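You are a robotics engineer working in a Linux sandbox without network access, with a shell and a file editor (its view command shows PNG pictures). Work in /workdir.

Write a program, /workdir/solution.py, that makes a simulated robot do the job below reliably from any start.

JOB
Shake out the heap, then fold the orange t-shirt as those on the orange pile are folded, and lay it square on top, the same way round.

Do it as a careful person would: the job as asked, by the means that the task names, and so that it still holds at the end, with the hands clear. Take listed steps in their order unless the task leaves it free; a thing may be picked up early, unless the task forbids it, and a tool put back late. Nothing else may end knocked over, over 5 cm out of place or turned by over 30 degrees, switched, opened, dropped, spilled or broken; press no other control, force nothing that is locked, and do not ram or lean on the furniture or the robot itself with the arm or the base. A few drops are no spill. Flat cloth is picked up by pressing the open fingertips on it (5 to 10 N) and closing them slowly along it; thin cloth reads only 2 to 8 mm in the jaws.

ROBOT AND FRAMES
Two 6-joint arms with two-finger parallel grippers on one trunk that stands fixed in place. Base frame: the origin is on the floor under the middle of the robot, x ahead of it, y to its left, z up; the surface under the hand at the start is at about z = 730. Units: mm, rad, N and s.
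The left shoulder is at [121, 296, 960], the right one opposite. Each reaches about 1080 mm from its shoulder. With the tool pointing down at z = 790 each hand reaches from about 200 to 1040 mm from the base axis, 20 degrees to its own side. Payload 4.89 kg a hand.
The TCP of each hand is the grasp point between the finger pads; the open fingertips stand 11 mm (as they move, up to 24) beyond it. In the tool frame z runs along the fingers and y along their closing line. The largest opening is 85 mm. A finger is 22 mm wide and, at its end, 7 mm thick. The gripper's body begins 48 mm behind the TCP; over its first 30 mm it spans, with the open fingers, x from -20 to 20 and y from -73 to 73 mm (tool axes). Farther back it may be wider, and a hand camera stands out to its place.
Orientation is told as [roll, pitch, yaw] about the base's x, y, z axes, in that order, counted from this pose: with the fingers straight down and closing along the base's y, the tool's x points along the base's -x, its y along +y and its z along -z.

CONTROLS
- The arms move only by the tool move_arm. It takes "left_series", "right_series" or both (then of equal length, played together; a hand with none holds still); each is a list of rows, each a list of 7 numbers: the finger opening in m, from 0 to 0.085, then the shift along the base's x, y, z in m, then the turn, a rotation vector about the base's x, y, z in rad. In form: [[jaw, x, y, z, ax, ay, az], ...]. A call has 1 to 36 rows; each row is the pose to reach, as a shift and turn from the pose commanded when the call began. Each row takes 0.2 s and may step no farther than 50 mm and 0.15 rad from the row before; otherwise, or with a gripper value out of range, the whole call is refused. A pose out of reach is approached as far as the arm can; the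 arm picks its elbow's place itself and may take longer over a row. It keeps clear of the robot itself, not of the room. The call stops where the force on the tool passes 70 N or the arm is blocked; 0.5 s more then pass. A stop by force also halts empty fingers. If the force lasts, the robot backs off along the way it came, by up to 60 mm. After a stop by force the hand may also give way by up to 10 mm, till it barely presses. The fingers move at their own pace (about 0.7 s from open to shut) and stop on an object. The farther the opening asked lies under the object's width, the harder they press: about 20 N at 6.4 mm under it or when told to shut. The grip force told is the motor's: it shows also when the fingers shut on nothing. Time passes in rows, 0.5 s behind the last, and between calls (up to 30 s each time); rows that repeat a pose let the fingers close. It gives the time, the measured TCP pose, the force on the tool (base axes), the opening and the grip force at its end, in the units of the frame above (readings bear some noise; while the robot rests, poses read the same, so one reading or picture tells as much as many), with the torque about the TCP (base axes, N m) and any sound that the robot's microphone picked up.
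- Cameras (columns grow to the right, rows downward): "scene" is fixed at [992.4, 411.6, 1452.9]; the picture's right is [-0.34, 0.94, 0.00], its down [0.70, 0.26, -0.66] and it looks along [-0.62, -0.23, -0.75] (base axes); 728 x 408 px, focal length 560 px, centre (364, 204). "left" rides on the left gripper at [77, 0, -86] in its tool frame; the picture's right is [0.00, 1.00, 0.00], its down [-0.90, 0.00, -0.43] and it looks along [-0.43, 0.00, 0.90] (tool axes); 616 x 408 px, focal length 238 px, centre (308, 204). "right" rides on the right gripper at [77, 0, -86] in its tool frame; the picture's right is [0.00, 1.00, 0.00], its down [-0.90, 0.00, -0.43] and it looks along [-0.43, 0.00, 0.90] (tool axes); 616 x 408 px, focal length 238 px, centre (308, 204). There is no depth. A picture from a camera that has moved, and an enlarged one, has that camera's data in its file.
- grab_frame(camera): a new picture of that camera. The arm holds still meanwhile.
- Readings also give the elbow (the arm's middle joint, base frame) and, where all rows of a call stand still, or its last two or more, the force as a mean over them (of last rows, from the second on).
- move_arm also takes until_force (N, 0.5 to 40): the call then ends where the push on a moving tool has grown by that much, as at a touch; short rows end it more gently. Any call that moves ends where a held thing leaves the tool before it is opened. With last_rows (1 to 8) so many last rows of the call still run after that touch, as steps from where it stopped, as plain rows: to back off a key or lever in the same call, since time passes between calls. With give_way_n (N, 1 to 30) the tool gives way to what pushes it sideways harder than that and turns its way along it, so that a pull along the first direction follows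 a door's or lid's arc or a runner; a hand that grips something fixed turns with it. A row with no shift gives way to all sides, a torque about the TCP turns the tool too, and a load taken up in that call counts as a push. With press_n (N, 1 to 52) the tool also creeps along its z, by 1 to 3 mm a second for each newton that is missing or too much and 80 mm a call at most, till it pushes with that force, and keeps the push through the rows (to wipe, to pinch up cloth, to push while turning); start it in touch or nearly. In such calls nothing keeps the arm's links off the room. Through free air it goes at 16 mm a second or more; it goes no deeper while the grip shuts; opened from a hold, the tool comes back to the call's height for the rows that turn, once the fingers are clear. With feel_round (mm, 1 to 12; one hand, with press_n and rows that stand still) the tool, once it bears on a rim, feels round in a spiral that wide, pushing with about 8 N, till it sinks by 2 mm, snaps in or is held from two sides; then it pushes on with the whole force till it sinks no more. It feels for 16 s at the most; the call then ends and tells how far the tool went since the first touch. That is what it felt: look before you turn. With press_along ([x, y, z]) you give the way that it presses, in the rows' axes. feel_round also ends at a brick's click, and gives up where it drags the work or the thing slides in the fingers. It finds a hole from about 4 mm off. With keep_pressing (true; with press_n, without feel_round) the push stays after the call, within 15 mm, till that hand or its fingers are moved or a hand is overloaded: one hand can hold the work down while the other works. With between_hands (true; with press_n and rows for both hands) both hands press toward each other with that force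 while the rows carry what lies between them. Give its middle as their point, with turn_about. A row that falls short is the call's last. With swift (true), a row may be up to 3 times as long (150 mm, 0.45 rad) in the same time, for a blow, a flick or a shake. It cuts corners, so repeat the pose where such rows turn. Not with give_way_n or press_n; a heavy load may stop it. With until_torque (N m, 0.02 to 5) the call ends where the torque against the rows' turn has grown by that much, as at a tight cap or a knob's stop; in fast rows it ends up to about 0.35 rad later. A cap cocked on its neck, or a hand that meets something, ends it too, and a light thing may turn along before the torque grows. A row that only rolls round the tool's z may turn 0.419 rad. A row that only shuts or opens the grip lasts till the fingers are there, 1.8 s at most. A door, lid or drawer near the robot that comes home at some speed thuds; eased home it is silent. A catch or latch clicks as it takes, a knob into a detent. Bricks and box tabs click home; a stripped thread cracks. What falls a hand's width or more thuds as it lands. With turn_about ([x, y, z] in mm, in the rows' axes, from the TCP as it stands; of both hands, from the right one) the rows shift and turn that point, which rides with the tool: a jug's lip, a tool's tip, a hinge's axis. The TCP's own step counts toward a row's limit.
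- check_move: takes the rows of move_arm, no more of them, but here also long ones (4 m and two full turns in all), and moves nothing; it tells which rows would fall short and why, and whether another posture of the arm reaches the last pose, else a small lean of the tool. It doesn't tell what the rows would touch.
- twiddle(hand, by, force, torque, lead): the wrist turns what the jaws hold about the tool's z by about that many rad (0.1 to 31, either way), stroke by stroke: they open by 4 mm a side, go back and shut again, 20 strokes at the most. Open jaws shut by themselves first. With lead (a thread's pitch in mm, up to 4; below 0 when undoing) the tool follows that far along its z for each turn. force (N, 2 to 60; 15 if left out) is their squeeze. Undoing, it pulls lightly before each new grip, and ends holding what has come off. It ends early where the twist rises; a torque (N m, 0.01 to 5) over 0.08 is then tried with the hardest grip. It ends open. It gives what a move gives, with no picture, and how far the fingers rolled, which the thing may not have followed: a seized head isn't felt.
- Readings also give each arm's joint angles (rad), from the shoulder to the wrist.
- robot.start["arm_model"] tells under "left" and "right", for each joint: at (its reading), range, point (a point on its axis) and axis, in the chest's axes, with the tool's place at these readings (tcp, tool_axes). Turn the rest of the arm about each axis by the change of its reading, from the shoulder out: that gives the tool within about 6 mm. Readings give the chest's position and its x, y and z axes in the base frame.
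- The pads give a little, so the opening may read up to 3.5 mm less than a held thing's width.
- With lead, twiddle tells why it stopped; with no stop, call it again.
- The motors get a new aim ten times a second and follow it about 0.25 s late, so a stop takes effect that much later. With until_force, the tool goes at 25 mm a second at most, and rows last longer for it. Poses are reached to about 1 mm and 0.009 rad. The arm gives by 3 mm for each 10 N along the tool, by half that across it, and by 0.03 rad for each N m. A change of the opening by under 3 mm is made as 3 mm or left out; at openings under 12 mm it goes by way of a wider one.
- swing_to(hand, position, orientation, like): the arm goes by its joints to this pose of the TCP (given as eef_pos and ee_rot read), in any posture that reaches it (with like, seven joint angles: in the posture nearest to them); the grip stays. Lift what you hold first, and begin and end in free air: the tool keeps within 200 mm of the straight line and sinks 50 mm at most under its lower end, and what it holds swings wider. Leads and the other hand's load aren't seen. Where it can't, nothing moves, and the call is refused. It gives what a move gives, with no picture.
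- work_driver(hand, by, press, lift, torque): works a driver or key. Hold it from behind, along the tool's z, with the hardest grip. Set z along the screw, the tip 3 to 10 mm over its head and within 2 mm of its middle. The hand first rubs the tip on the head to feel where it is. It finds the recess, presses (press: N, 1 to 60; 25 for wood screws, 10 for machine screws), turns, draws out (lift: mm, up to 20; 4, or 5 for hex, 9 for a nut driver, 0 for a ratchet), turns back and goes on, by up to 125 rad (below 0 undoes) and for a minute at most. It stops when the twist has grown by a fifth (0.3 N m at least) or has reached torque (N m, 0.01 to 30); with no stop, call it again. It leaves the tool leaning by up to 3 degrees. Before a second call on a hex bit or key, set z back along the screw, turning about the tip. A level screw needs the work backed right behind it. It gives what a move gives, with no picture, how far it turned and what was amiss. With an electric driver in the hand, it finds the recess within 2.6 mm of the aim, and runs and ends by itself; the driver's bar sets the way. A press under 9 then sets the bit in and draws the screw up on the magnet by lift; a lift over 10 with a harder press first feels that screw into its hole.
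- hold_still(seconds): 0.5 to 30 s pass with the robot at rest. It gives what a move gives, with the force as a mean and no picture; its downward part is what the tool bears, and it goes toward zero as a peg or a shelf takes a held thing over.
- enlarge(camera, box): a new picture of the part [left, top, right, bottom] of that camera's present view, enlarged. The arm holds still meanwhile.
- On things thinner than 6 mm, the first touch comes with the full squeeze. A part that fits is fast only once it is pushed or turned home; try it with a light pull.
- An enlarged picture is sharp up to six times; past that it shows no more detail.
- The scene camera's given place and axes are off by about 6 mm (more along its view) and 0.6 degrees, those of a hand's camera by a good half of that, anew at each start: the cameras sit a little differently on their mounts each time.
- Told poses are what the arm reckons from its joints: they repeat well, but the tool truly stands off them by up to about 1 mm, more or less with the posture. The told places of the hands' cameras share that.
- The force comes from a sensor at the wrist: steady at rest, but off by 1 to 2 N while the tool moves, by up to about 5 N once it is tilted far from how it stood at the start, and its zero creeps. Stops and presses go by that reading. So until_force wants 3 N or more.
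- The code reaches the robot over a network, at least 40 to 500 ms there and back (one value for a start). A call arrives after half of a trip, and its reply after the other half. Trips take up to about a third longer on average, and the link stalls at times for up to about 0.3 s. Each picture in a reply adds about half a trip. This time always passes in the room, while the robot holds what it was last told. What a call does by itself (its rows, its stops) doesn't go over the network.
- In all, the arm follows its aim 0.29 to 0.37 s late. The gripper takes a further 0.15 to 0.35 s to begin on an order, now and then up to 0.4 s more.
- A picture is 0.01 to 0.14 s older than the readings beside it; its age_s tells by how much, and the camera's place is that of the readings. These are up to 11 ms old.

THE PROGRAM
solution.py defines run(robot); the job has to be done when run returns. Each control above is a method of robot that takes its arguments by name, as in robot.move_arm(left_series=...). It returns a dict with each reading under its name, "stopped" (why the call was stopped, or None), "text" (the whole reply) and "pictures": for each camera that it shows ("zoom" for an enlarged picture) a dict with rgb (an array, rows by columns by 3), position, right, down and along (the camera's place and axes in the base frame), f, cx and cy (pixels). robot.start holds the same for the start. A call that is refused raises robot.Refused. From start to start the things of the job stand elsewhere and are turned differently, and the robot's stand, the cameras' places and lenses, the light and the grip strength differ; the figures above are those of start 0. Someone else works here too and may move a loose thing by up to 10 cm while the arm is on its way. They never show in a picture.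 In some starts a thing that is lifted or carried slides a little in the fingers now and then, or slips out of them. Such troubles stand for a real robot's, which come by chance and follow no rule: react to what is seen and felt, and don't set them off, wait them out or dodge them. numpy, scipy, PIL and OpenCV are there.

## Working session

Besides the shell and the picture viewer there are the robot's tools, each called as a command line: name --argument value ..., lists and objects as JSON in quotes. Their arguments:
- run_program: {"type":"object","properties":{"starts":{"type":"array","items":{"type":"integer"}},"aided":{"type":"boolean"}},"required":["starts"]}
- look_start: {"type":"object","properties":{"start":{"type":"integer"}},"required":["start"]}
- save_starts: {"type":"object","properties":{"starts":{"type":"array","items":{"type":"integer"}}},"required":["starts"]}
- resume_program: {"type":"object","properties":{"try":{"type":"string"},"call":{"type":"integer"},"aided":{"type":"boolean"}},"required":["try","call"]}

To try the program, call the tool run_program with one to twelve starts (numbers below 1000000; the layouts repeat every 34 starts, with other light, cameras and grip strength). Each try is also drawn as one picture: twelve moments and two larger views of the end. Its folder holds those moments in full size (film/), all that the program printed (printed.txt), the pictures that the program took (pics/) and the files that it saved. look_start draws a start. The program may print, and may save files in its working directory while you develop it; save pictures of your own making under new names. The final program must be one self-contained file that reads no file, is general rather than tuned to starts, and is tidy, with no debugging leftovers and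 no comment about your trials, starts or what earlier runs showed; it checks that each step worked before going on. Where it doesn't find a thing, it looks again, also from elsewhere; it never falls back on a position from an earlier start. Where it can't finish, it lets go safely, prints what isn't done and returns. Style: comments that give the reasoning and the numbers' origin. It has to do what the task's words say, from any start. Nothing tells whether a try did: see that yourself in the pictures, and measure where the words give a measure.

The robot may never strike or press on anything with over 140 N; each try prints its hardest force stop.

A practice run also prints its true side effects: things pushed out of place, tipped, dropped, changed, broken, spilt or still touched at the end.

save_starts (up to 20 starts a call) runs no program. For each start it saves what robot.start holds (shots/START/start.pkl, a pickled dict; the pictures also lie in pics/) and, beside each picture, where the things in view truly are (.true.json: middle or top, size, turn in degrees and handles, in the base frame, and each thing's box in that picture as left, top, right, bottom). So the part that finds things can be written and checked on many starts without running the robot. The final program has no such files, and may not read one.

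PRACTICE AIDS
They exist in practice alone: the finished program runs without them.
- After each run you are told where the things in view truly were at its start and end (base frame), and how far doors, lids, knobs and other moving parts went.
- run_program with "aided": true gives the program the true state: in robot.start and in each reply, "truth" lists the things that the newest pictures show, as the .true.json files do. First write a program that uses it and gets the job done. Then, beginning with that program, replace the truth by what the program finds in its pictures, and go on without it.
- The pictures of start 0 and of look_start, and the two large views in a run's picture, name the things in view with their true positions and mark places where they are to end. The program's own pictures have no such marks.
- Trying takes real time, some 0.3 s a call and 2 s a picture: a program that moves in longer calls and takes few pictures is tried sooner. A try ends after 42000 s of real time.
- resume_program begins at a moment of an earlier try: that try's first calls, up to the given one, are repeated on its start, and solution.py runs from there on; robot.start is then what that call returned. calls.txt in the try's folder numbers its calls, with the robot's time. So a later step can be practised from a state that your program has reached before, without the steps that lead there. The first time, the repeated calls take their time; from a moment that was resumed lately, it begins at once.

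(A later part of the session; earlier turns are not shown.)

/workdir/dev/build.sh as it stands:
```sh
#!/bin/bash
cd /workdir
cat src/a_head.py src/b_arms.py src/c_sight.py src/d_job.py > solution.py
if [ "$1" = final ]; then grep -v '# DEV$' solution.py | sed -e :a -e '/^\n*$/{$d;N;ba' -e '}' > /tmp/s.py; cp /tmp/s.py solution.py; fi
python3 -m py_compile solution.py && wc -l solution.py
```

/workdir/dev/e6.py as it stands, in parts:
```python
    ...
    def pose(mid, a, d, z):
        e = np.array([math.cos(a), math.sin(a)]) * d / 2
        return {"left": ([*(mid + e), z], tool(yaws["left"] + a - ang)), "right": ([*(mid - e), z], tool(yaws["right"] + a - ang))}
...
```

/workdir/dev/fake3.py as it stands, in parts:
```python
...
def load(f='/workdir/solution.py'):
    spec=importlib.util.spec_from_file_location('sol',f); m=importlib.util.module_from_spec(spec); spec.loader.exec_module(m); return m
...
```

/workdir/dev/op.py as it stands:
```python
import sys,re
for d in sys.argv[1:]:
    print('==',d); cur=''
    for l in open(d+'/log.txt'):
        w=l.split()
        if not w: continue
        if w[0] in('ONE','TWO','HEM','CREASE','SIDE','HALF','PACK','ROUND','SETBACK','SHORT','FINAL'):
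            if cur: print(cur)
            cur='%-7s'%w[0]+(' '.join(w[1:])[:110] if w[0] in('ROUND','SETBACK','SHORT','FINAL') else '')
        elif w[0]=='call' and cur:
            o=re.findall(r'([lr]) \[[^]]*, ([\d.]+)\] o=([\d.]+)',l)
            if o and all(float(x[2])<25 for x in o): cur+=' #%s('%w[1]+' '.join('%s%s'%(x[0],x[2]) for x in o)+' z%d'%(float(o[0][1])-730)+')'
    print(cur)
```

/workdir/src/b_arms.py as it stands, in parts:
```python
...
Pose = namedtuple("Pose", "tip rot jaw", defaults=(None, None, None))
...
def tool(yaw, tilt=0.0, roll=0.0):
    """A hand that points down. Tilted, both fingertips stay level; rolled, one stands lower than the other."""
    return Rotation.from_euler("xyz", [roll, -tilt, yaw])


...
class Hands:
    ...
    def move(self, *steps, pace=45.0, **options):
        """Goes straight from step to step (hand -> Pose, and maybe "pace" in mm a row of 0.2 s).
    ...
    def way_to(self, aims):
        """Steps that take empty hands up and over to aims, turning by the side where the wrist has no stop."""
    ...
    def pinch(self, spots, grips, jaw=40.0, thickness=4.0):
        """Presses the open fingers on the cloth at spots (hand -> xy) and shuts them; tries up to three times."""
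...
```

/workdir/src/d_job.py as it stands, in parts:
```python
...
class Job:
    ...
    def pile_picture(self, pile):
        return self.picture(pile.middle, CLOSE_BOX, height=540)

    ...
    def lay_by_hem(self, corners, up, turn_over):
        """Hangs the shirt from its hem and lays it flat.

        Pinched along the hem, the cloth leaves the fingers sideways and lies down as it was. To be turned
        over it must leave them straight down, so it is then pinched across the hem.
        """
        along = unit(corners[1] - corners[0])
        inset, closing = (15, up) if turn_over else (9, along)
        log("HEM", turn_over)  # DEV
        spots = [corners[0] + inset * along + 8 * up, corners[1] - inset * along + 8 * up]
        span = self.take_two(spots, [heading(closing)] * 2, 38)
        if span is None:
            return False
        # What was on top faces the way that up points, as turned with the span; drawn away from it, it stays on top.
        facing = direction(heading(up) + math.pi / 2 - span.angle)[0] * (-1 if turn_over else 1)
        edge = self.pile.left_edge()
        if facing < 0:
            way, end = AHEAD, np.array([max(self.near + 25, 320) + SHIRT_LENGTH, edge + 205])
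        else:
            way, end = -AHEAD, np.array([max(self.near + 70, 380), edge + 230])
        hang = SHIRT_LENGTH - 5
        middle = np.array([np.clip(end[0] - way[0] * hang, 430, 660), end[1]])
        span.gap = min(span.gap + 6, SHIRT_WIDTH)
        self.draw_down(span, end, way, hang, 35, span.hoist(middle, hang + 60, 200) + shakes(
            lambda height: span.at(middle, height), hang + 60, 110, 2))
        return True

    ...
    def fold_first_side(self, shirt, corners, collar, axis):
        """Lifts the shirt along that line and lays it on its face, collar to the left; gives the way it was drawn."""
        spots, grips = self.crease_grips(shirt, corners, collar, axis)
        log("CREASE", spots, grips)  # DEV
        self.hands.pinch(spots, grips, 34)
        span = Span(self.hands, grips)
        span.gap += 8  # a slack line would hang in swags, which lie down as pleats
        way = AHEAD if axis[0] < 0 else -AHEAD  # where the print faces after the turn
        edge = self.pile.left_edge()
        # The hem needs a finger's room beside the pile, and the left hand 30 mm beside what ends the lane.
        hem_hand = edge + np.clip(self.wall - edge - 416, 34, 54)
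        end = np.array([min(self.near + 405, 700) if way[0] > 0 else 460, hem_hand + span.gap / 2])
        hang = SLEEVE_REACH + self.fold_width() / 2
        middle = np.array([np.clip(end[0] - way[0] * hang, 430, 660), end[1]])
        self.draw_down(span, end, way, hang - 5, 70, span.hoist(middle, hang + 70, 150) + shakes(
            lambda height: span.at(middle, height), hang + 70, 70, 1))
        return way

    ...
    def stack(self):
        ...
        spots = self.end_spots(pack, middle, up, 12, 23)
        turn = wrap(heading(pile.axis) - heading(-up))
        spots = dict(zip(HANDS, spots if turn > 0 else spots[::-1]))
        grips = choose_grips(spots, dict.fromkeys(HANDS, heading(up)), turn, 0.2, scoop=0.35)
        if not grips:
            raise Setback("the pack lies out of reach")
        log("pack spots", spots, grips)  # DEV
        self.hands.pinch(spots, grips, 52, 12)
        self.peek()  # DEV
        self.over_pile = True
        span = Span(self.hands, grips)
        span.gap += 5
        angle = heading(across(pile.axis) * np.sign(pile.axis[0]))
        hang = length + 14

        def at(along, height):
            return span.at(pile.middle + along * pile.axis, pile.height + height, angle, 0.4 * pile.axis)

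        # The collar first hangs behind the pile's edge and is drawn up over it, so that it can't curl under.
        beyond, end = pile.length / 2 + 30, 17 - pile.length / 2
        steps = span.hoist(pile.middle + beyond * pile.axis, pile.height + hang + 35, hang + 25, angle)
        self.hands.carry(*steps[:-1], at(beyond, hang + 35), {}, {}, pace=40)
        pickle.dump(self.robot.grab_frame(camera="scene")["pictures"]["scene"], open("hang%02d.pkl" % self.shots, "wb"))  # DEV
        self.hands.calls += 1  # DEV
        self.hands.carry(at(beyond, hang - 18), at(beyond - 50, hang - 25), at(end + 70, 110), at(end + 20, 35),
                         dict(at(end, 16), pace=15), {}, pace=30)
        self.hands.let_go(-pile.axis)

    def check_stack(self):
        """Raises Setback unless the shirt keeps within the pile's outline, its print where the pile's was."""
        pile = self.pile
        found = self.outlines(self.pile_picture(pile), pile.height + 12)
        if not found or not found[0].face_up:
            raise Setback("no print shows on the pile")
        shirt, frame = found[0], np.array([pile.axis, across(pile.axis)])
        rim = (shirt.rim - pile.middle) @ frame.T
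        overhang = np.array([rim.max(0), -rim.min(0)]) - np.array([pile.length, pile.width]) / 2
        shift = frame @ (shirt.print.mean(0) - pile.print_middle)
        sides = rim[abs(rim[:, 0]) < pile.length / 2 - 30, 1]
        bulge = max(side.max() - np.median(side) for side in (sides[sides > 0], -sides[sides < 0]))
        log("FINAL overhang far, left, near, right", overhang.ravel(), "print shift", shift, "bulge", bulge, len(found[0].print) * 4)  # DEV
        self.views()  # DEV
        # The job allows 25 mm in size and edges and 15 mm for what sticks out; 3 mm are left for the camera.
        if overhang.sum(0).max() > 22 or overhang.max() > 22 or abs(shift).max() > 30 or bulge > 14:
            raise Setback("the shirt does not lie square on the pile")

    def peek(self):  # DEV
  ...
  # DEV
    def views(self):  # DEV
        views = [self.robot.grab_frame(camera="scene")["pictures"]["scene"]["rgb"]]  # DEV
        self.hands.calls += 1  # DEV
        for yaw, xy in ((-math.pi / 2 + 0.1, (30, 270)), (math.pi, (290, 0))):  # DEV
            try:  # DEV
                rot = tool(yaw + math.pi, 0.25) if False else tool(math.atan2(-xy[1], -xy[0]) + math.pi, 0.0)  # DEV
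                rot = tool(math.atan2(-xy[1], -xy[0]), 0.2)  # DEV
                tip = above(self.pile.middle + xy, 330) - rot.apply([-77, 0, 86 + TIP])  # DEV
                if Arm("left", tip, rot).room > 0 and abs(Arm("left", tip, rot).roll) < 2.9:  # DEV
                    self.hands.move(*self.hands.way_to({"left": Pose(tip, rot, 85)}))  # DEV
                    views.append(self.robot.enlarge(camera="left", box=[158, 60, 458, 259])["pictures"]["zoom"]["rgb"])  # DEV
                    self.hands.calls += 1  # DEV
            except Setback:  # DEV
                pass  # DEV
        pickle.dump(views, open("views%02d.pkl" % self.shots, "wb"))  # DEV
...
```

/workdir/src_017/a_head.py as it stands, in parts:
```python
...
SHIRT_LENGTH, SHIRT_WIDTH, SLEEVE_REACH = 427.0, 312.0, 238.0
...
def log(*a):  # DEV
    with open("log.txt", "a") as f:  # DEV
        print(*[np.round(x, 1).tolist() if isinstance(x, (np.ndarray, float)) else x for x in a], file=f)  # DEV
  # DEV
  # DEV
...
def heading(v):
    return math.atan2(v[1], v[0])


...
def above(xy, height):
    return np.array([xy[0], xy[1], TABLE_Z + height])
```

```bash
cd /workdir; python3 - <<'EOF'
def sub(path, old, new):
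    s=open(path).read()
    assert s.count(old)==1, (path, old, s.count(old))
    open(path,'w').write(s.replace(old,new))
D='src/d_job.py'
sub(D,'self.hands.pinch(spots, grips, 34)','self.hands.pinch(spots, grips, 40)')
sub(D,'max(self.near + 25, 320) + SHIRT_LENGTH','max(self.near + 25, 295) + SHIRT_LENGTH')
sub(D,'beyond, end = pile.length / 2 + 30, 17 - pile.length / 2','beyond, end = pile.length / 2 + 30, 25 - pile.length / 2')
sub(D,'''        self.peek()  # DEV
''','')
sub(D,'''        self.views()  # DEV
''','''        self.views()  # DEV
        self.pats()  # DEV
''')
sub(D,'''    def views(self):  # DEV''','''    def pats(self):  # DEV
        pile = self.pile  # DEV
        rot = tool(heading(pile.axis))  # DEV
        for force, places in ((4, (50, 15)), (12, (65, 35, 0))):  # DEV
            def at(along, height):  # DEV
                return {"left": Pose(above(pile.middle + along * pile.axis, pile.height + height), rot, 80)}  # DEV
            self.hands.move(*self.hands.way_to(at(places[0], 90)), at(places[0], 40))  # DEV
            for along in places:  # DEV
                self.hands.move({"left": Pose(above(self.hands.pose["left"].tip, pile.height + 42))}, at(along, 42))  # DEV
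                self.hands.move(at(along, -8), pace=8, until_force=force)  # DEV
            self.hands.move({"left": Pose(above(self.hands.pose["left"].tip, pile.height + 60))})  # DEV
            self.pile_picture(pile)  # DEV
            self.views()  # DEV
  # DEV
    def views(self):  # DEV''')
EOF
bash dev/build.sh; python3 dev/t1.py q 28 19 4 12 25 11 32 0 2>&1 | cut -c1-330 | sed 's/survey.*hemfind//'
```

```text
1054 solution.py
28 face True  0s cpu0.0 l0.0| hem 14s cpu0.2 l0.5| flat 2s cpu0.3 l0.5| crease 14s cpu0.2 l0.5| side 16s cpu0.6 l0.5| half 10s cpu0.1 l0.7| stack 22s cpu0.6 l0.8| views 3s cpu0.0 l0.7| rel [-80. -34.] T 134
28 face False  0s cpu0.0 l0.0| hem 16s cpu0.3 l1.2| flat 3s cpu0.3 l0.4| crease 14s cpu0.2 l0.9| side 16s cpu0.5 l0.5| half 10s cpu0.1 l0.7| stack 22s cpu0.6 l0.8| views 3s cpu0.0 l0.7| rel [-80. -34.] T 136
19 face True  0s cpu0.0 l0.0| hem 14s cpu0.1 l0.5| flat 2s cpu0.3 l0.5| crease 15s cpu0.2 l0.5| side 16s cpu0.5 l0.5| half 10s cpu0.1 l0.7| stack 21s cpu0.6 l0.7| views 3s cpu0.0 l0.2| rel [-80.  33.] T 132
19 face False  0s cpu0.0 l0.0| hem 16s cpu0.3 l1.2| flat 3s cpu0.3 l0.4| crease 14s cpu0.2 l0.9| side 16s cpu0.6 l0.5| half 10s cpu0.1 l0.7| stack 21s cpu0.6 l0.7| views 3s cpu0.0 l0.2| rel [-80.  33.] T 134
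4 face True  0s cpu0.0 l0.0| hem 14s cpu0.1 l0.5| flat 2s cpu0.3 l0.5| crease 15s cpu0.2 l0.5| side 16s cpu0.6 l0.5| half 10s cpu0.1 l0.7| stack 22s cpu0.6 l0.7| views 3s cpu0.0 l0.6| rel [-81. -30.] T 134
4 face False  0s cpu0.0 l0.0| hem 16s cpu0.3 l1.2| flat 3s cpu0.3 l0.4| crease 14s cpu0.2 l0.9| side 14s cpu0.6 l0.5| half 10s cpu0.1 l0.7| stack 22s cpu0.6 l0.8| views 3s cpu0.0 l0.7| rel [-81. -31.] T 133
12 face True  0s cpu0.0 l0.0| hem 14s cpu0.1 l0.4| flat 2s cpu0.3 l0.4| crease 14s cpu0.1 l0.5| side 16s cpu0.6 l0.4| half 10s cpu0.1 l0.7| stack 22s cpu0.6 l0.8| views 3s cpu0.0 l0.7| rel [-83. -28.] T 133
12 face False  0s cpu0.0 l0.0| hem 16s cpu0.2 l1.1| flat 3s cpu0.3 l0.4| crease 14s cpu0.1 l0.8| side 14s cpu0.6 l0.5| half 10s cpu0.1 l0.7| stack 22s cpu0.9 l0.7| views 3s cpu0.0 l0.6| rel [-83. -28.] T 133
25 face True  0s cpu0.0 l0.0| hem 14s cpu0.1 l0.5| flat 2s cpu0.3 l0.4| crease 14s cpu0.1 l0.5| side 16s cpu0.7 l0.4| half 10s cpu0.1 l0.6| stack 22s cpu0.8 l0.7| views 3s cpu0.0 l0.2| rel [-84.  22.] T 131
25 face False  0s cpu0.0 l0.0| hem 16s cpu0.3 l0.9| flat 3s cpu0.4 l0.5| crease 14s cpu0.1 l0.6| side 14s cpu0.6 l0.5| half 10s cpu0.1 l0.5| stack 22s cpu0.6 l0.6| views 3s cpu0.0 l0.2| rel [-84.  22.] T 131
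11 face True  0s cpu0.0 l0.0| hem 14s cpu0.1 l0.5| flat 2s cpu0.3 l0.5| crease 14s cpu0.1 l0.5| side 16s cpu0.6 l0.5| half 10s cpu0.1 l0.7| stack 22s cpu0.6 l0.8| views 3s cpu0.0 l0.7| rel [-81. -33.] T 134
11 face False  0s cpu0.0 l0.0| hem 16s cpu0.3 l1.1| flat 3s cpu0.3 l0.4| crease 14s cpu0.2 l0.9| side 16s cpu0.6 l0.5| half 10s cpu0.1 l0.7| stack 22s cpu0.6 l0.7| views 3s cpu0.0 l0.6| rel [-81. -33.] T 135
32 face True  0s cpu0.0 l0.0| hem 14s cpu0.1 l0.5| flat 2s cpu0.3 l0.5| crease 14s cpu0.1 l0.5| side 16s cpu0.6 l0.5| half 10s cpu0.1 l0.4| stack 22s cpu0.6 l0.4| views 3s cpu0.0 l0.2| rel [-83.  24.] T 132
32 face False  0s cpu0.0 l0.0| hem 16s cpu0.2 l0.8| flat 3s cpu0.3 l0.5| crease 14s cpu0.1 l0.6| side 15s cpu0.5 l0.5| half 10s cpu0.1 l0.4| stack 21s cpu0.6 l0.5| views 3s cpu0.0 l0.2| rel [-83.  24.] T 133
0 face True  0s cpu0.0 l0.0| hem 14s cpu0.1 l0.4| flat 2s cpu0.3 l0.4| crease 14s cpu0.1 l0.5| side 16s cpu0.6 l0.5| half 10s cpu0.1 l0.7| stack 22s cpu0.6 l0.7| views 3s cpu0.0 l0.2| rel [-87.  12.] T 132
0 face False  0s cpu0.0 l0.0| hem 16s cpu0.2 l1.0| flat 3s cpu0.3 l0.4| crease 14s cpu0.1 l0.7| side 14s cpu0.6 l0.5| half 10s cpu0.1 l0.7| stack 21s cpu0.6 l0.7| views 3s cpu0.0 l0.2| rel [-87.  12.] T 132
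```

run_program --starts '[202,195,176,169,171,183]' --aided true

```text
start 202: the program ran to its end; ended at 241 s after 98 calls; force stops 0; side effects: none; picture: runs/019_start202/film.png
truly, at the start (base frame, mm): orange t-shirt middle [652.0, 294.0, 763.0], its own corners (two of the hem, then the upper outer ends) [[647.0, 250.0, 731.0], [641.0, 305.0, 732.0], [646.0, 410.0, 731.0], [715.0, 267.0, 733.0]], the middle of its top edge [649.0, 327.0, 782.0], 18% lying open; folded orange t-shirt middle [571.0, -89.0, 761.0], turned -106.0 degrees; folded orange t-shirt middle [580.0, -88.0, 740.0], turned -108.0 degrees; round brush middle [518.0, 688.0, 781.0], turned -96.0 degrees; rod oil bottle middle [524.0, 738.0, 786.0], turned -96.0 degrees
truly, at the end (base frame, mm): orange t-shirt middle [543.0, -77.0, 784.0], its own corners (two of the hem, then the upper outer ends) [[633.0, -57.0, 773.0], [610.0, -138.0, 776.0], [570.0, -52.0, 780.0], [590.0, -132.0, 785.0]], the middle of its top edge [657.0, -118.0, 773.0], 28% lying open; folded orange t-shirt middle [570.0, -89.0, 761.0], turned -106.0 degrees; folded orange t-shirt middle [580.0, -88.0, 740.0], turned -108.0 degrees
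Not done: the shirt is not folded neatly on the pile, because stopped in row 3 (left hand): the held thing left the tool; the commanded pose is now the measured one

start 195: the program ran to its end; ended at 237 s after 106 calls; force stops 0; side effects: none; picture: runs/019_start195/film.png
truly, at the start (base frame, mm): orange t-shirt middle [750.0, 302.0, 764.0], its own corners (two of the hem, then the upper outer ends) [[820.0, 310.0, 732.0], [763.0, 299.0, 731.0], [716.0, 399.0, 731.0], [802.0, 226.0, 731.0]], the middle of its top edge [660.0, 325.0, 732.0], 20% lying open; folded orange t-shirt middle [662.0, -84.0, 761.0], turned -105.0 degrees; folded orange t-shirt middle [671.0, -84.0, 740.0], turned -107.0 degrees; round brush middle [576.0, 699.0, 781.0], turned -58.0 degrees; rod oil bottle middle [549.0, 741.0, 786.0], turned -58.0 degrees; sheet cleaner bottle middle [520.0, 787.0, 789.0], turned -58.0 degrees; caddy middle [534.0, 765.0, 746.0], turned -58.0 degrees
truly, at the end (base frame, mm): orange t-shirt middle [631.0, -74.0, 786.0], its own corners (two of the hem, then the upper outer ends) [[720.0, -75.0, 773.0], [700.0, -129.0, 776.0], [680.0, -15.0, 780.0], [653.0, -151.0, 790.0]], the middle of its top edge [747.0, -110.0, 773.0], 25% lying open; folded orange t-shirt middle [661.0, -84.0, 761.0], turned -105.0 degrees; folded orange t-shirt middle [671.0, -84.0, 740.0], turned -107.0 degrees

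start 176: the program ran to its end; ended at 257 s after 92 calls; force stops 0; side effects: none; picture: runs/019_start176/film.png
truly, at the start (base frame, mm): orange t-shirt middle [708.0, 326.0, 763.0], its own corners (two of the hem, then the upper outer ends) [[713.0, 370.0, 731.0], [719.0, 315.0, 732.0], [714.0, 210.0, 731.0], [645.0, 353.0, 733.0]], the middle of its top edge [711.0, 293.0, 782.0], 18% lying open; round brush middle [423.0, 562.0, 781.0], turned -94.0 degrees; rod oil bottle middle [426.0, 612.0, 786.0], turned -94.0 degrees; sheet cleaner bottle middle [430.0, 666.0, 789.0], turned -94.0 degrees; caddy middle [429.0, 640.0, 746.0], turned -94.0 degrees; folded orange t-shirt middle [638.0, -53.0, 761.0], turned -100.0 degrees; glue stick middle [434.0, 718.0, 778.0], turned -94.0 degrees; folded orange t-shirt middle [648.0, -56.0, 740.0], turned -103.0 degrees
truly, at the end (base frame, mm): orange t-shirt middle [624.0, -53.0, 786.0], its own corners (two of the hem, then the upper outer ends) [[687.0, -51.0, 775.0], [680.0, -109.0, 773.0], [682.0, -23.0, 785.0], [674.0, -119.0, 787.0]], the middle of its top edge [742.0, -72.0, 773.0], 27% lying open; folded orange t-shirt middle [638.0, -53.0, 761.0], turned -100.0 degrees; folded orange t-shirt middle [648.0, -56.0, 740.0], turned -102.0 degrees
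Not done: the shirt is not folded neatly on the pile, because stopped in row 3 (left hand): the held thing left the tool; the commanded pose is now the measured one

start 169: the program ran to its end; ended at 213 s after 92 calls; force stops 0; side effects: none; picture: runs/019_start169/film.png
truly, at the start (base frame, mm): orange t-shirt middle [652.0, 344.0, 763.0], its own corners (two of the hem, then the upper outer ends) [[647.0, 300.0, 731.0], [641.0, 355.0, 732.0], [646.0, 460.0, 731.0], [715.0, 317.0, 733.0]], the middle of its top edge [649.0, 377.0, 782.0], 18% lying open; round brush middle [487.0, 631.0, 781.0], turned -59.0 degrees; rod oil bottle middle [461.0, 674.0, 786.0], turned -59.0 degrees; sheet cleaner bottle middle [433.0, 720.0, 789.0], turned -59.0 degrees; caddy middle [447.0, 698.0, 746.0], turned -59.0 degrees; glue stick middle [407.0, 765.0, 778.0], turned -59.0 degrees; folded orange t-shirt middle [600.0, 19.0, 761.0], turned -91.0 degrees; folded orange t-shirt middle [610.0, 20.0, 740.0], turned -94.0 degrees; tray middle [690.0, 840.0, 745.0], turned -90.0 degrees; towel middle [720.0, 845.0, 753.0], its own corners [[709.0, 856.0, 735.0], [659.0, 744.0, 739.0], [746.0, 765.0, 735.0], [771.0, 964.0, 735.0]], 27% lying open
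truly, at the end (base frame, mm): orange t-shirt middle [594.0, 22.0, 785.0], its own corners (two of the hem, then the upper outer ends) [[640.0, 65.0, 773.0], [644.0, -63.0, 774.0], [654.0, 52.0, 781.0], [645.0, -33.0, 789.0]], the middle of its top edge [716.0, 36.0, 773.0], 29% lying open; folded orange t-shirt middle [600.0, 19.0, 761.0], turned -91.0 degrees; folded orange t-shirt middle [610.0, 20.0, 740.0], turned -94.0 degrees
Not done: the shirt is not folded neatly on the pile, because stopped in row 3 (left hand): the held thing left the tool; the commanded pose is now the measured one

start 171: the program ran to its end; ended at 248 s after 98 calls; force stops 0; side effects: none; picture: runs/019_start171/film.png
truly, at the start (base frame, mm): orange t-shirt middle [650.0, 402.0, 764.0], its own corners (two of the hem, then the upper outer ends) [[720.0, 410.0, 732.0], [663.0, 399.0, 731.0], [616.0, 499.0, 731.0], [702.0, 326.0, 731.0]], the middle of its top edge [560.0, 425.0, 732.0], 20% lying open; folded orange t-shirt middle [606.0, 75.0, 761.0], turned -85.0 degrees; folded orange t-shirt middle [618.0, 83.0, 740.0], turned -87.0 degrees; round brush middle [392.0, 777.0, 781.0], turned -115.0 degrees; rod oil bottle middle [413.0, 822.0, 786.0], turned -115.0 degrees; sheet cleaner bottle middle [436.0, 871.0, 789.0], turned -115.0 degrees; caddy middle [425.0, 847.0, 746.0], turned -115.0 degrees; glue stick middle [458.0, 918.0, 778.0], turned -115.0 degrees
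truly, at the end (base frame, mm): orange t-shirt middle [588.0, 71.0, 785.0], its own corners (two of the hem, then the upper outer ends) [[657.0, 100.0, 773.0], [671.0, 17.0, 775.0], [634.0, 118.0, 783.0], [647.0, 20.0, 791.0]], the middle of its top edge [707.0, 88.0, 773.0], 27% lying open; folded orange t-shirt middle [606.0, 75.0, 761.0], turned -84.0 degrees; folded orange t-shirt middle [618.0, 83.0, 740.0], turned -87.0 degrees
Not done: the shirt is not folded neatly on the pile, because stopped in row 3 (left hand): the held thing left the tool; the commanded pose is now the measured one

start 183: the program ran to its end; ended at 237 s after 98 calls; force stops 0; side effects: none; picture: runs/019_start183/film.png
truly, at the start (base frame, mm): orange t-shirt middle [652.0, 394.0, 763.0], its own corners (two of the hem, then the upper outer ends) [[647.0, 350.0, 731.0], [641.0, 405.0, 732.0], [646.0, 510.0, 731.0], [715.0, 367.0, 733.0]], the middle of its top edge [649.0, 427.0, 782.0], 18% lying open; folded orange t-shirt middle [581.0, 57.0, 761.0], turned -100.0 degrees; folded orange t-shirt middle [591.0, 54.0, 740.0], turned -102.0 degrees; round brush middle [514.0, 725.0, 781.0], turned -88.0 degrees; rod oil bottle middle [512.0, 775.0, 786.0], turned -88.0 degrees; sheet cleaner bottle middle [510.0, 829.0, 789.0], turned -88.0 degrees; caddy middle [511.0, 803.0, 746.0], turned -88.0 degrees
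truly, at the end (base frame, mm): orange t-shirt middle [569.0, 60.0, 786.0], its own corners (two of the hem, then the upper outer ends) [[647.0, 90.0, 773.0], [622.0, 0.0, 773.0], [605.0, 113.0, 780.0], [614.0, -16.0, 790.0]], the middle of its top edge [690.0, 35.0, 773.0], 27% lying open; folded orange t-shirt middle [581.0, 57.0, 761.0], turned -100.0 degrees; folded orange t-shirt middle [591.0, 54.0, 740.0], turned -102.0 degrees
Not done: the shirt is not folded neatly on the pile, because stopped in row 2 (left hand): the held thing left the tool; the commanded pose is now the measured one
```

```bash
cd /workdir; for d in runs/019*; do echo $d $(awk '/^picture/{n=split($0,a,", "); z=a[n]; gsub(/[\])]/,"",z); if(f) printf "pat %s | ", z} /^side:/{printf "side %s | ", z} /^PACK/{printf "pack %s (%s x %s) | ", z,$2,$3} /^FINAL/{printf "final %s | ", z; f=1}' $d/log.txt); grep FINAL $d/log.txt; done; python3 dev/op.py runs/019* | grep -E "==|CREASE|PACK|HALF" | cut -c1-120; grep -A40 FINAL runs/019_start202/log.txt | cut -c1-250 | head -40
```

```text
runs/019_start169 side 751.0 | side 770.0 | pack 777.0 (228.0 x 178.6) | final 815.0 | pat 809.0 |
FINAL overhang far, left, near, right [11.1, 15.0, 3.9, 17.3] print shift [15.9, 16.1] bulge 11.2 5580
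runs/019_start171 side 750.0 | side 765.0 | pack 766.0 (216.6 x 170.8) | final 807.0 | pat 806.0 |
FINAL overhang far, left, near, right [1.0, 1.0, 15.4, 9.0] print shift [0.6, 2.6] bulge 6.5 6208
runs/019_start176 side 753.0 | side 763.0 | pack 771.0 (216.0 x 170.0) | final 812.0 | pat 807.0 |
FINAL overhang far, left, near, right [-0.9, 1.3, 10.6, 4.3] print shift [3.7, 4.1] bulge 5.3 6084
runs/019_start183 side 752.0 | side 766.0 | pack 768.0 (218.6 x 172.3) | final 810.0 | pat 806.0 |
FINAL overhang far, left, near, right [3.9, 6.4, 10.8, -0.8] print shift [10.7, 5.0] bulge 7.4 6592
runs/019_start195 side 752.0 | side 758.0 | pack 780.0 (220.0 x 170.0) | final 808.0 | pat 808.0 | pat 808.0 |
FINAL overhang far, left, near, right [-4.4, -2.9, 19.4, -2.5] print shift [-10.8, -0.1] bulge 3.4 5944
runs/019_start202 side 752.0 | side 774.0 | side 768.0 | pack 769.0 (223.5 x 186.0) | final 808.0 | pat 808.0 |
FINAL overhang far, left, near, right [-2.9, 12.8, 18.3, 6.7] print shift [-7.1, 3.6] bulge 7.2 6044
== runs/019_start169
CREASE  #46(l4.1 r4.1 z3) #47(l4.1 r4.1 z355) #48(l4.1 r4.1 z11)
HALF    #59(l2.7 r1.6 z6) #60(l2.4 r1.1 z21)
PACK    #67(l5.9 r5.9 z9) #68(l5.7 r5.7 z314) #70(l5.7 r5.7 z55)
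== runs/019_start171
CREASE  #52(l4.1 r3.7 z3) #53(l3.7 r3.7 z354) #54(l3.7 r3.7 z11)
HALF    #65(l1.9 r3.0 z6) #66(l1.9 r2.2 z22)
PACK    #73(l6.7 r6.3 z10) #74(l5.9 r5.2 z304) #76(l6.3 r5.2 z56)
== runs/019_start176
CREASE  #46(l4.4 r4.4 z2) #47(l4.4 r2.4 z354) #48(l4.4 r2.4 z12)
HALF    #59(l3.2 r3.2 z4) #60(l2.8 r3.2 z21)
PACK    #67(l7.2 r7.2 z7) #68(l6.4 r6.0 z302) #70(l6.4 r6.4 z55)
== runs/019_start183
CREASE  #46(l4.4 r3.6 z3) #47(l4.0 r3.2 z352) #48(l4.4 r3.2 z9)
HALF    #59(l2.4 r4.4 z6) #60(l2.4 r4.4 z22)
PACK    #67(l8.0 r8.0 z7) #68(l6.8 r6.8 z306) #70(l6.8 r7.2 z55)
== runs/019_start195
CREASE  #52(l3.2 r4.3 z2) #53(l3.2 r4.0 z354) #54(l3.2 r4.0 z11)
HALF    #65(l2.9 r2.0 z5) #66(l2.9 r2.0 z21)
PACK    #73(l7.2 r7.9 z8) #74(l6.8 r6.8 z306) #76(l7.2 r7.2 z57)
== runs/019_start202
CREASE  #46(l4.1 r3.7 z2) #47(l4.1 r3.7 z354) #48(l4.1 r3.7 z11)
HALF    #65(l3.1 r2.4 z5) #66(l3.1 r2.4 z21)
PACK    #73(l7.5 r6.8 z12) #74(l6.5 r6.5 z310) #76(l6.8 r6.5 z57)
FINAL overhang far, left, near, right [-2.9, 12.8, 18.3, 6.7] print shift [-7.1, 3.6] bulge 7.2 6044
  call 81 t=211.2 dt=3.9 real 6  l [583.0, 86.0, 965.0] o=85.3
  call 83 t=213.9 dt=2.7 real 4  l [613.0, -102.0, 807.0] o=80.2
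  call 84 t=215.2 dt=1.3 real 2  l [613.0, -101.0, 809.0] o=80.2
  call 85 t=218.0 dt=2.8 real 36 stopped in row 7 (left hand): the force on the tool changed by as much as was asked; the c l [613.0, -102.0, 770.0] o=80.9 [0.6, -0.3, 2.6]
  call 86 t=219.2 dt=1.2 real 20  l [579.0, -91.0, 811.0] o=80.2
  call 87 t=222.1 dt=2.9 real 35 stopped in row 7 (left hand): the force on the tool changed by as much as was asked; the c l [579.0, -92.0, 771.0] o=80.9 [0.1, 0.6, 2.8]
  call 88 t=223.3 dt=1.2 real 21  l [579.0, -92.0, 829.0] o=80.2
  call 89 t=226.4 dt=3.1 real 5  l [564.0, -65.0, 1137.0] o=85.3 r [349.0, -321.0, 976.0] o=40.5
picture 16 [([[633.0, -57.0, 773.0], [610.0, -138.0, 776.0], [570.0, -52.0, 780.0], [590.0, -132.0, 785.0]], [657.0, -117.0, 773.0], 0.29, 808.0)]
  call 92 t=229.8 dt=3.4 real 5  l [584.0, 86.0, 967.0] o=85.3
  call 94 t=232.6 dt=2.8 real 5  l [627.0, -105.0, 809.0] o=80.2
  call 95 t=233.9 dt=1.3 real 2  l [627.0, -106.0, 811.0] o=80.2
  call 96 t=236.7 dt=2.8 real 28  l [628.0, -106.0, 765.0] o=81.9 [-1.4, 1.0, 10.8]
  call 97 t=238.1 dt=1.4 real 20 stopped in row 3 (left hand): the held thing left the tool; the commanded pose is now the  l [599.0, -97.0, 807.0] o=80.2
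ROUND stopped in row 3 (left hand): the held thing left the tool; the commanded pose is now the measured one
SETBACK Traceback (most recent call last):
  File "solution.py", line 1048, in run
    job.do(rounds=1)
    ~~~~~~^^^^^^^^^^
  File "solution.py", line 1036, in do
    return self.check_stack()
           ~~~~~~~~~~~~~~~~^^
  File "solution.py", line 969, in check_stack
    self.pats()  # DEV
    ~~~~~~~~~^^
  File "solution.py", line 992, in pats
    self.hands.move({"left": Pose(above(self.hands.pose["left"].tip, pile.height + 42))}, at(along, 42))  # DEV
    ~~~~~~~~~~~~~~~^^^^^^^^^^^^^^^^^^^^^^^^^^^^^^^^^^^^^^^^^^^^^^^^^^^^^^^^^^^^^^^^^^^^^^^^^^^^^^^^^^^^^
  File "solution.py", line 267, in move
    self.play(rows, **(dict(options, swift=True) if swift else options))
    ~~~~~~~~~^^^^^^^^^^^^^^^^^^^^^^^^^^^^^^^^^^^^^^^^^^^^^^^^^^^^^^^^^^^
  File "solution.py", line 242, in play
    raise Setback(self.reply["stopped"] or "an arm fell short of its aim")
<run_path>.Setback: stopped in row 3 (left hand): the held thing left the tool; the commanded pose is now the measured one

  call 98 t=240.6 dt=2.5 real 4  l [598.0, -96.0, 840.0] o=40.5 r [349.0, -321.0, 976.0] o=40.5
```

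```bash
cd /workdir; python3 - <<'EOF'
import pickle,glob,cv2,numpy as np
rows=[]
for d in sorted(glob.glob('runs/019*')):
    ims=[]
    for f in sorted(glob.glob(d+'/views*.pkl'))[:2]:
        n=int(f[-6:-4]); V=pickle.load(open(f,'rb'))
        a=cv2.resize(pickle.load(open(d+'/p%02d.pkl'%n,'rb'))['rgb'],(616,408))[:,90:526].copy()
        cv2.putText(a,d[5:]+' %d'%n,(5,20),0,0.7,(255,255,0),2)
        ims+=[a]+[cv2.resize(v,(616,408))[:,90:526] for v in V[1:2]]
    while len(ims)<4: ims.append(np.zeros_like(a))
    rows.append(np.hstack(ims))
cv2.imwrite('view/a.png',cv2.resize(np.vstack(rows),None,fx=0.7,fy=0.7,interpolation=cv2.INTER_AREA)[...,::-1])
EOF
```

```text
(no output)
```

View /workdir/view/a.png

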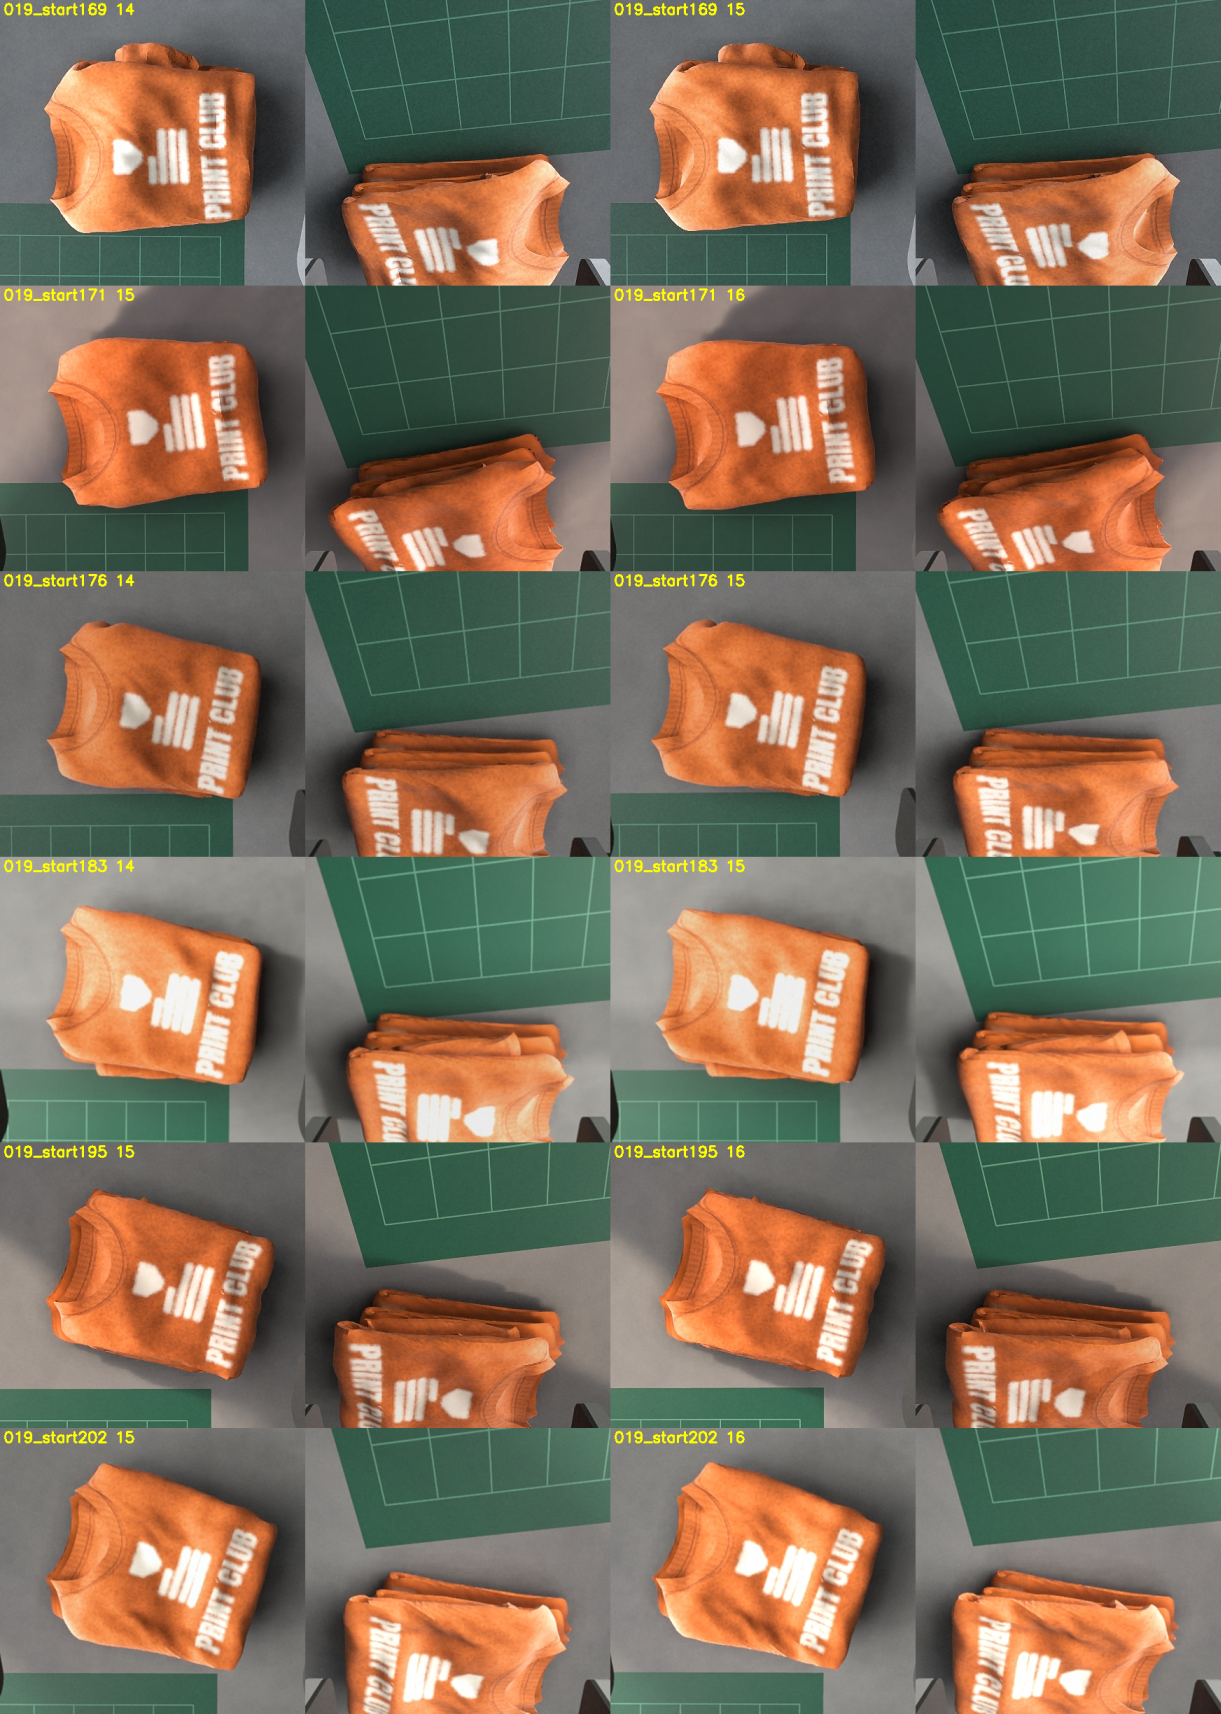

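```bash
cd /workdir; python3 - <<'EOF'
import pickle,glob,cv2,numpy as np
from scipy import ndimage
rows=[]
for d in sorted(glob.glob('runs/019*')):
    out=[]; ims=[]
    for f in sorted(glob.glob(d+'/views*.pkl'))[:2]:
        n=int(f[-6:-4]); a=cv2.resize(pickle.load(open(d+'/p%02d.pkl'%n,'rb'))['rgb'],(616,408)).astype(float)
        r,g,b=np.moveaxis(a,-1,0); m=(r-b>0.42*r)&(r>60)
        m=ndimage.binary_erosion(m,iterations=10)
        L=np.log(g+5); s=lambda sg: ndimage.gaussian_filter(L*m,sg)/np.maximum(ndimage.gaussian_filter(m*1.,sg),1e-3)
        out.append('%.1f/%.1f'%(100*(s(3)-s(10))[m].std(),100*s(3)[m].std()))
    print(d,out)
EOF
python3 dev/zoom.py 250 4 runs/019_start169/p{09,10,11,13}.pkl runs/019_start202/p{10,11,12,14}.pkl runs/019_start183/p{09,10,11,13}.pkl; for d in runs/019*; do grep -E "^pile\?" $d/log.txt | tail -1 | cut -c1-80; done
```

```text
runs/019_start169 ['6.4/27.8', '6.0/23.1']
runs/019_start171 ['4.3/21.2', '4.9/18.8']
runs/019_start176 ['4.6/20.0', '4.6/13.8']
runs/019_start183 ['4.6/13.2', '4.6/13.1']
runs/019_start195 ['4.6/17.4', '4.6/14.9']
runs/019_start202 ['5.8/17.4', '6.1/16.1']
pile? [599.1, 20.2] [1.0, -0.0] 221.6 182.0 92.2 [548.8, 23.6] 4856
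pile? [605.0, 78.2] [1.0, 0.1] 221.6 183.0 90.6 [553.4, 74.1] 5700
pile? [636.6, -50.6] [1.0, -0.2] 221.0 180.5 90.9 [587.1, -40.4] 5300
pile? [579.9, 59.4] [1.0, -0.2] 221.2 180.8 90.8 [530.2, 67.2] 6328
pile? [660.9, -83.5] [1.0, -0.2] 223.7 182.9 90.8 [610.6, -68.8] 5552
pile? [564.8, -87.8] [1.0, -0.3] 222.7 182.6 91.0 [516.5, -72.5] 5504
```

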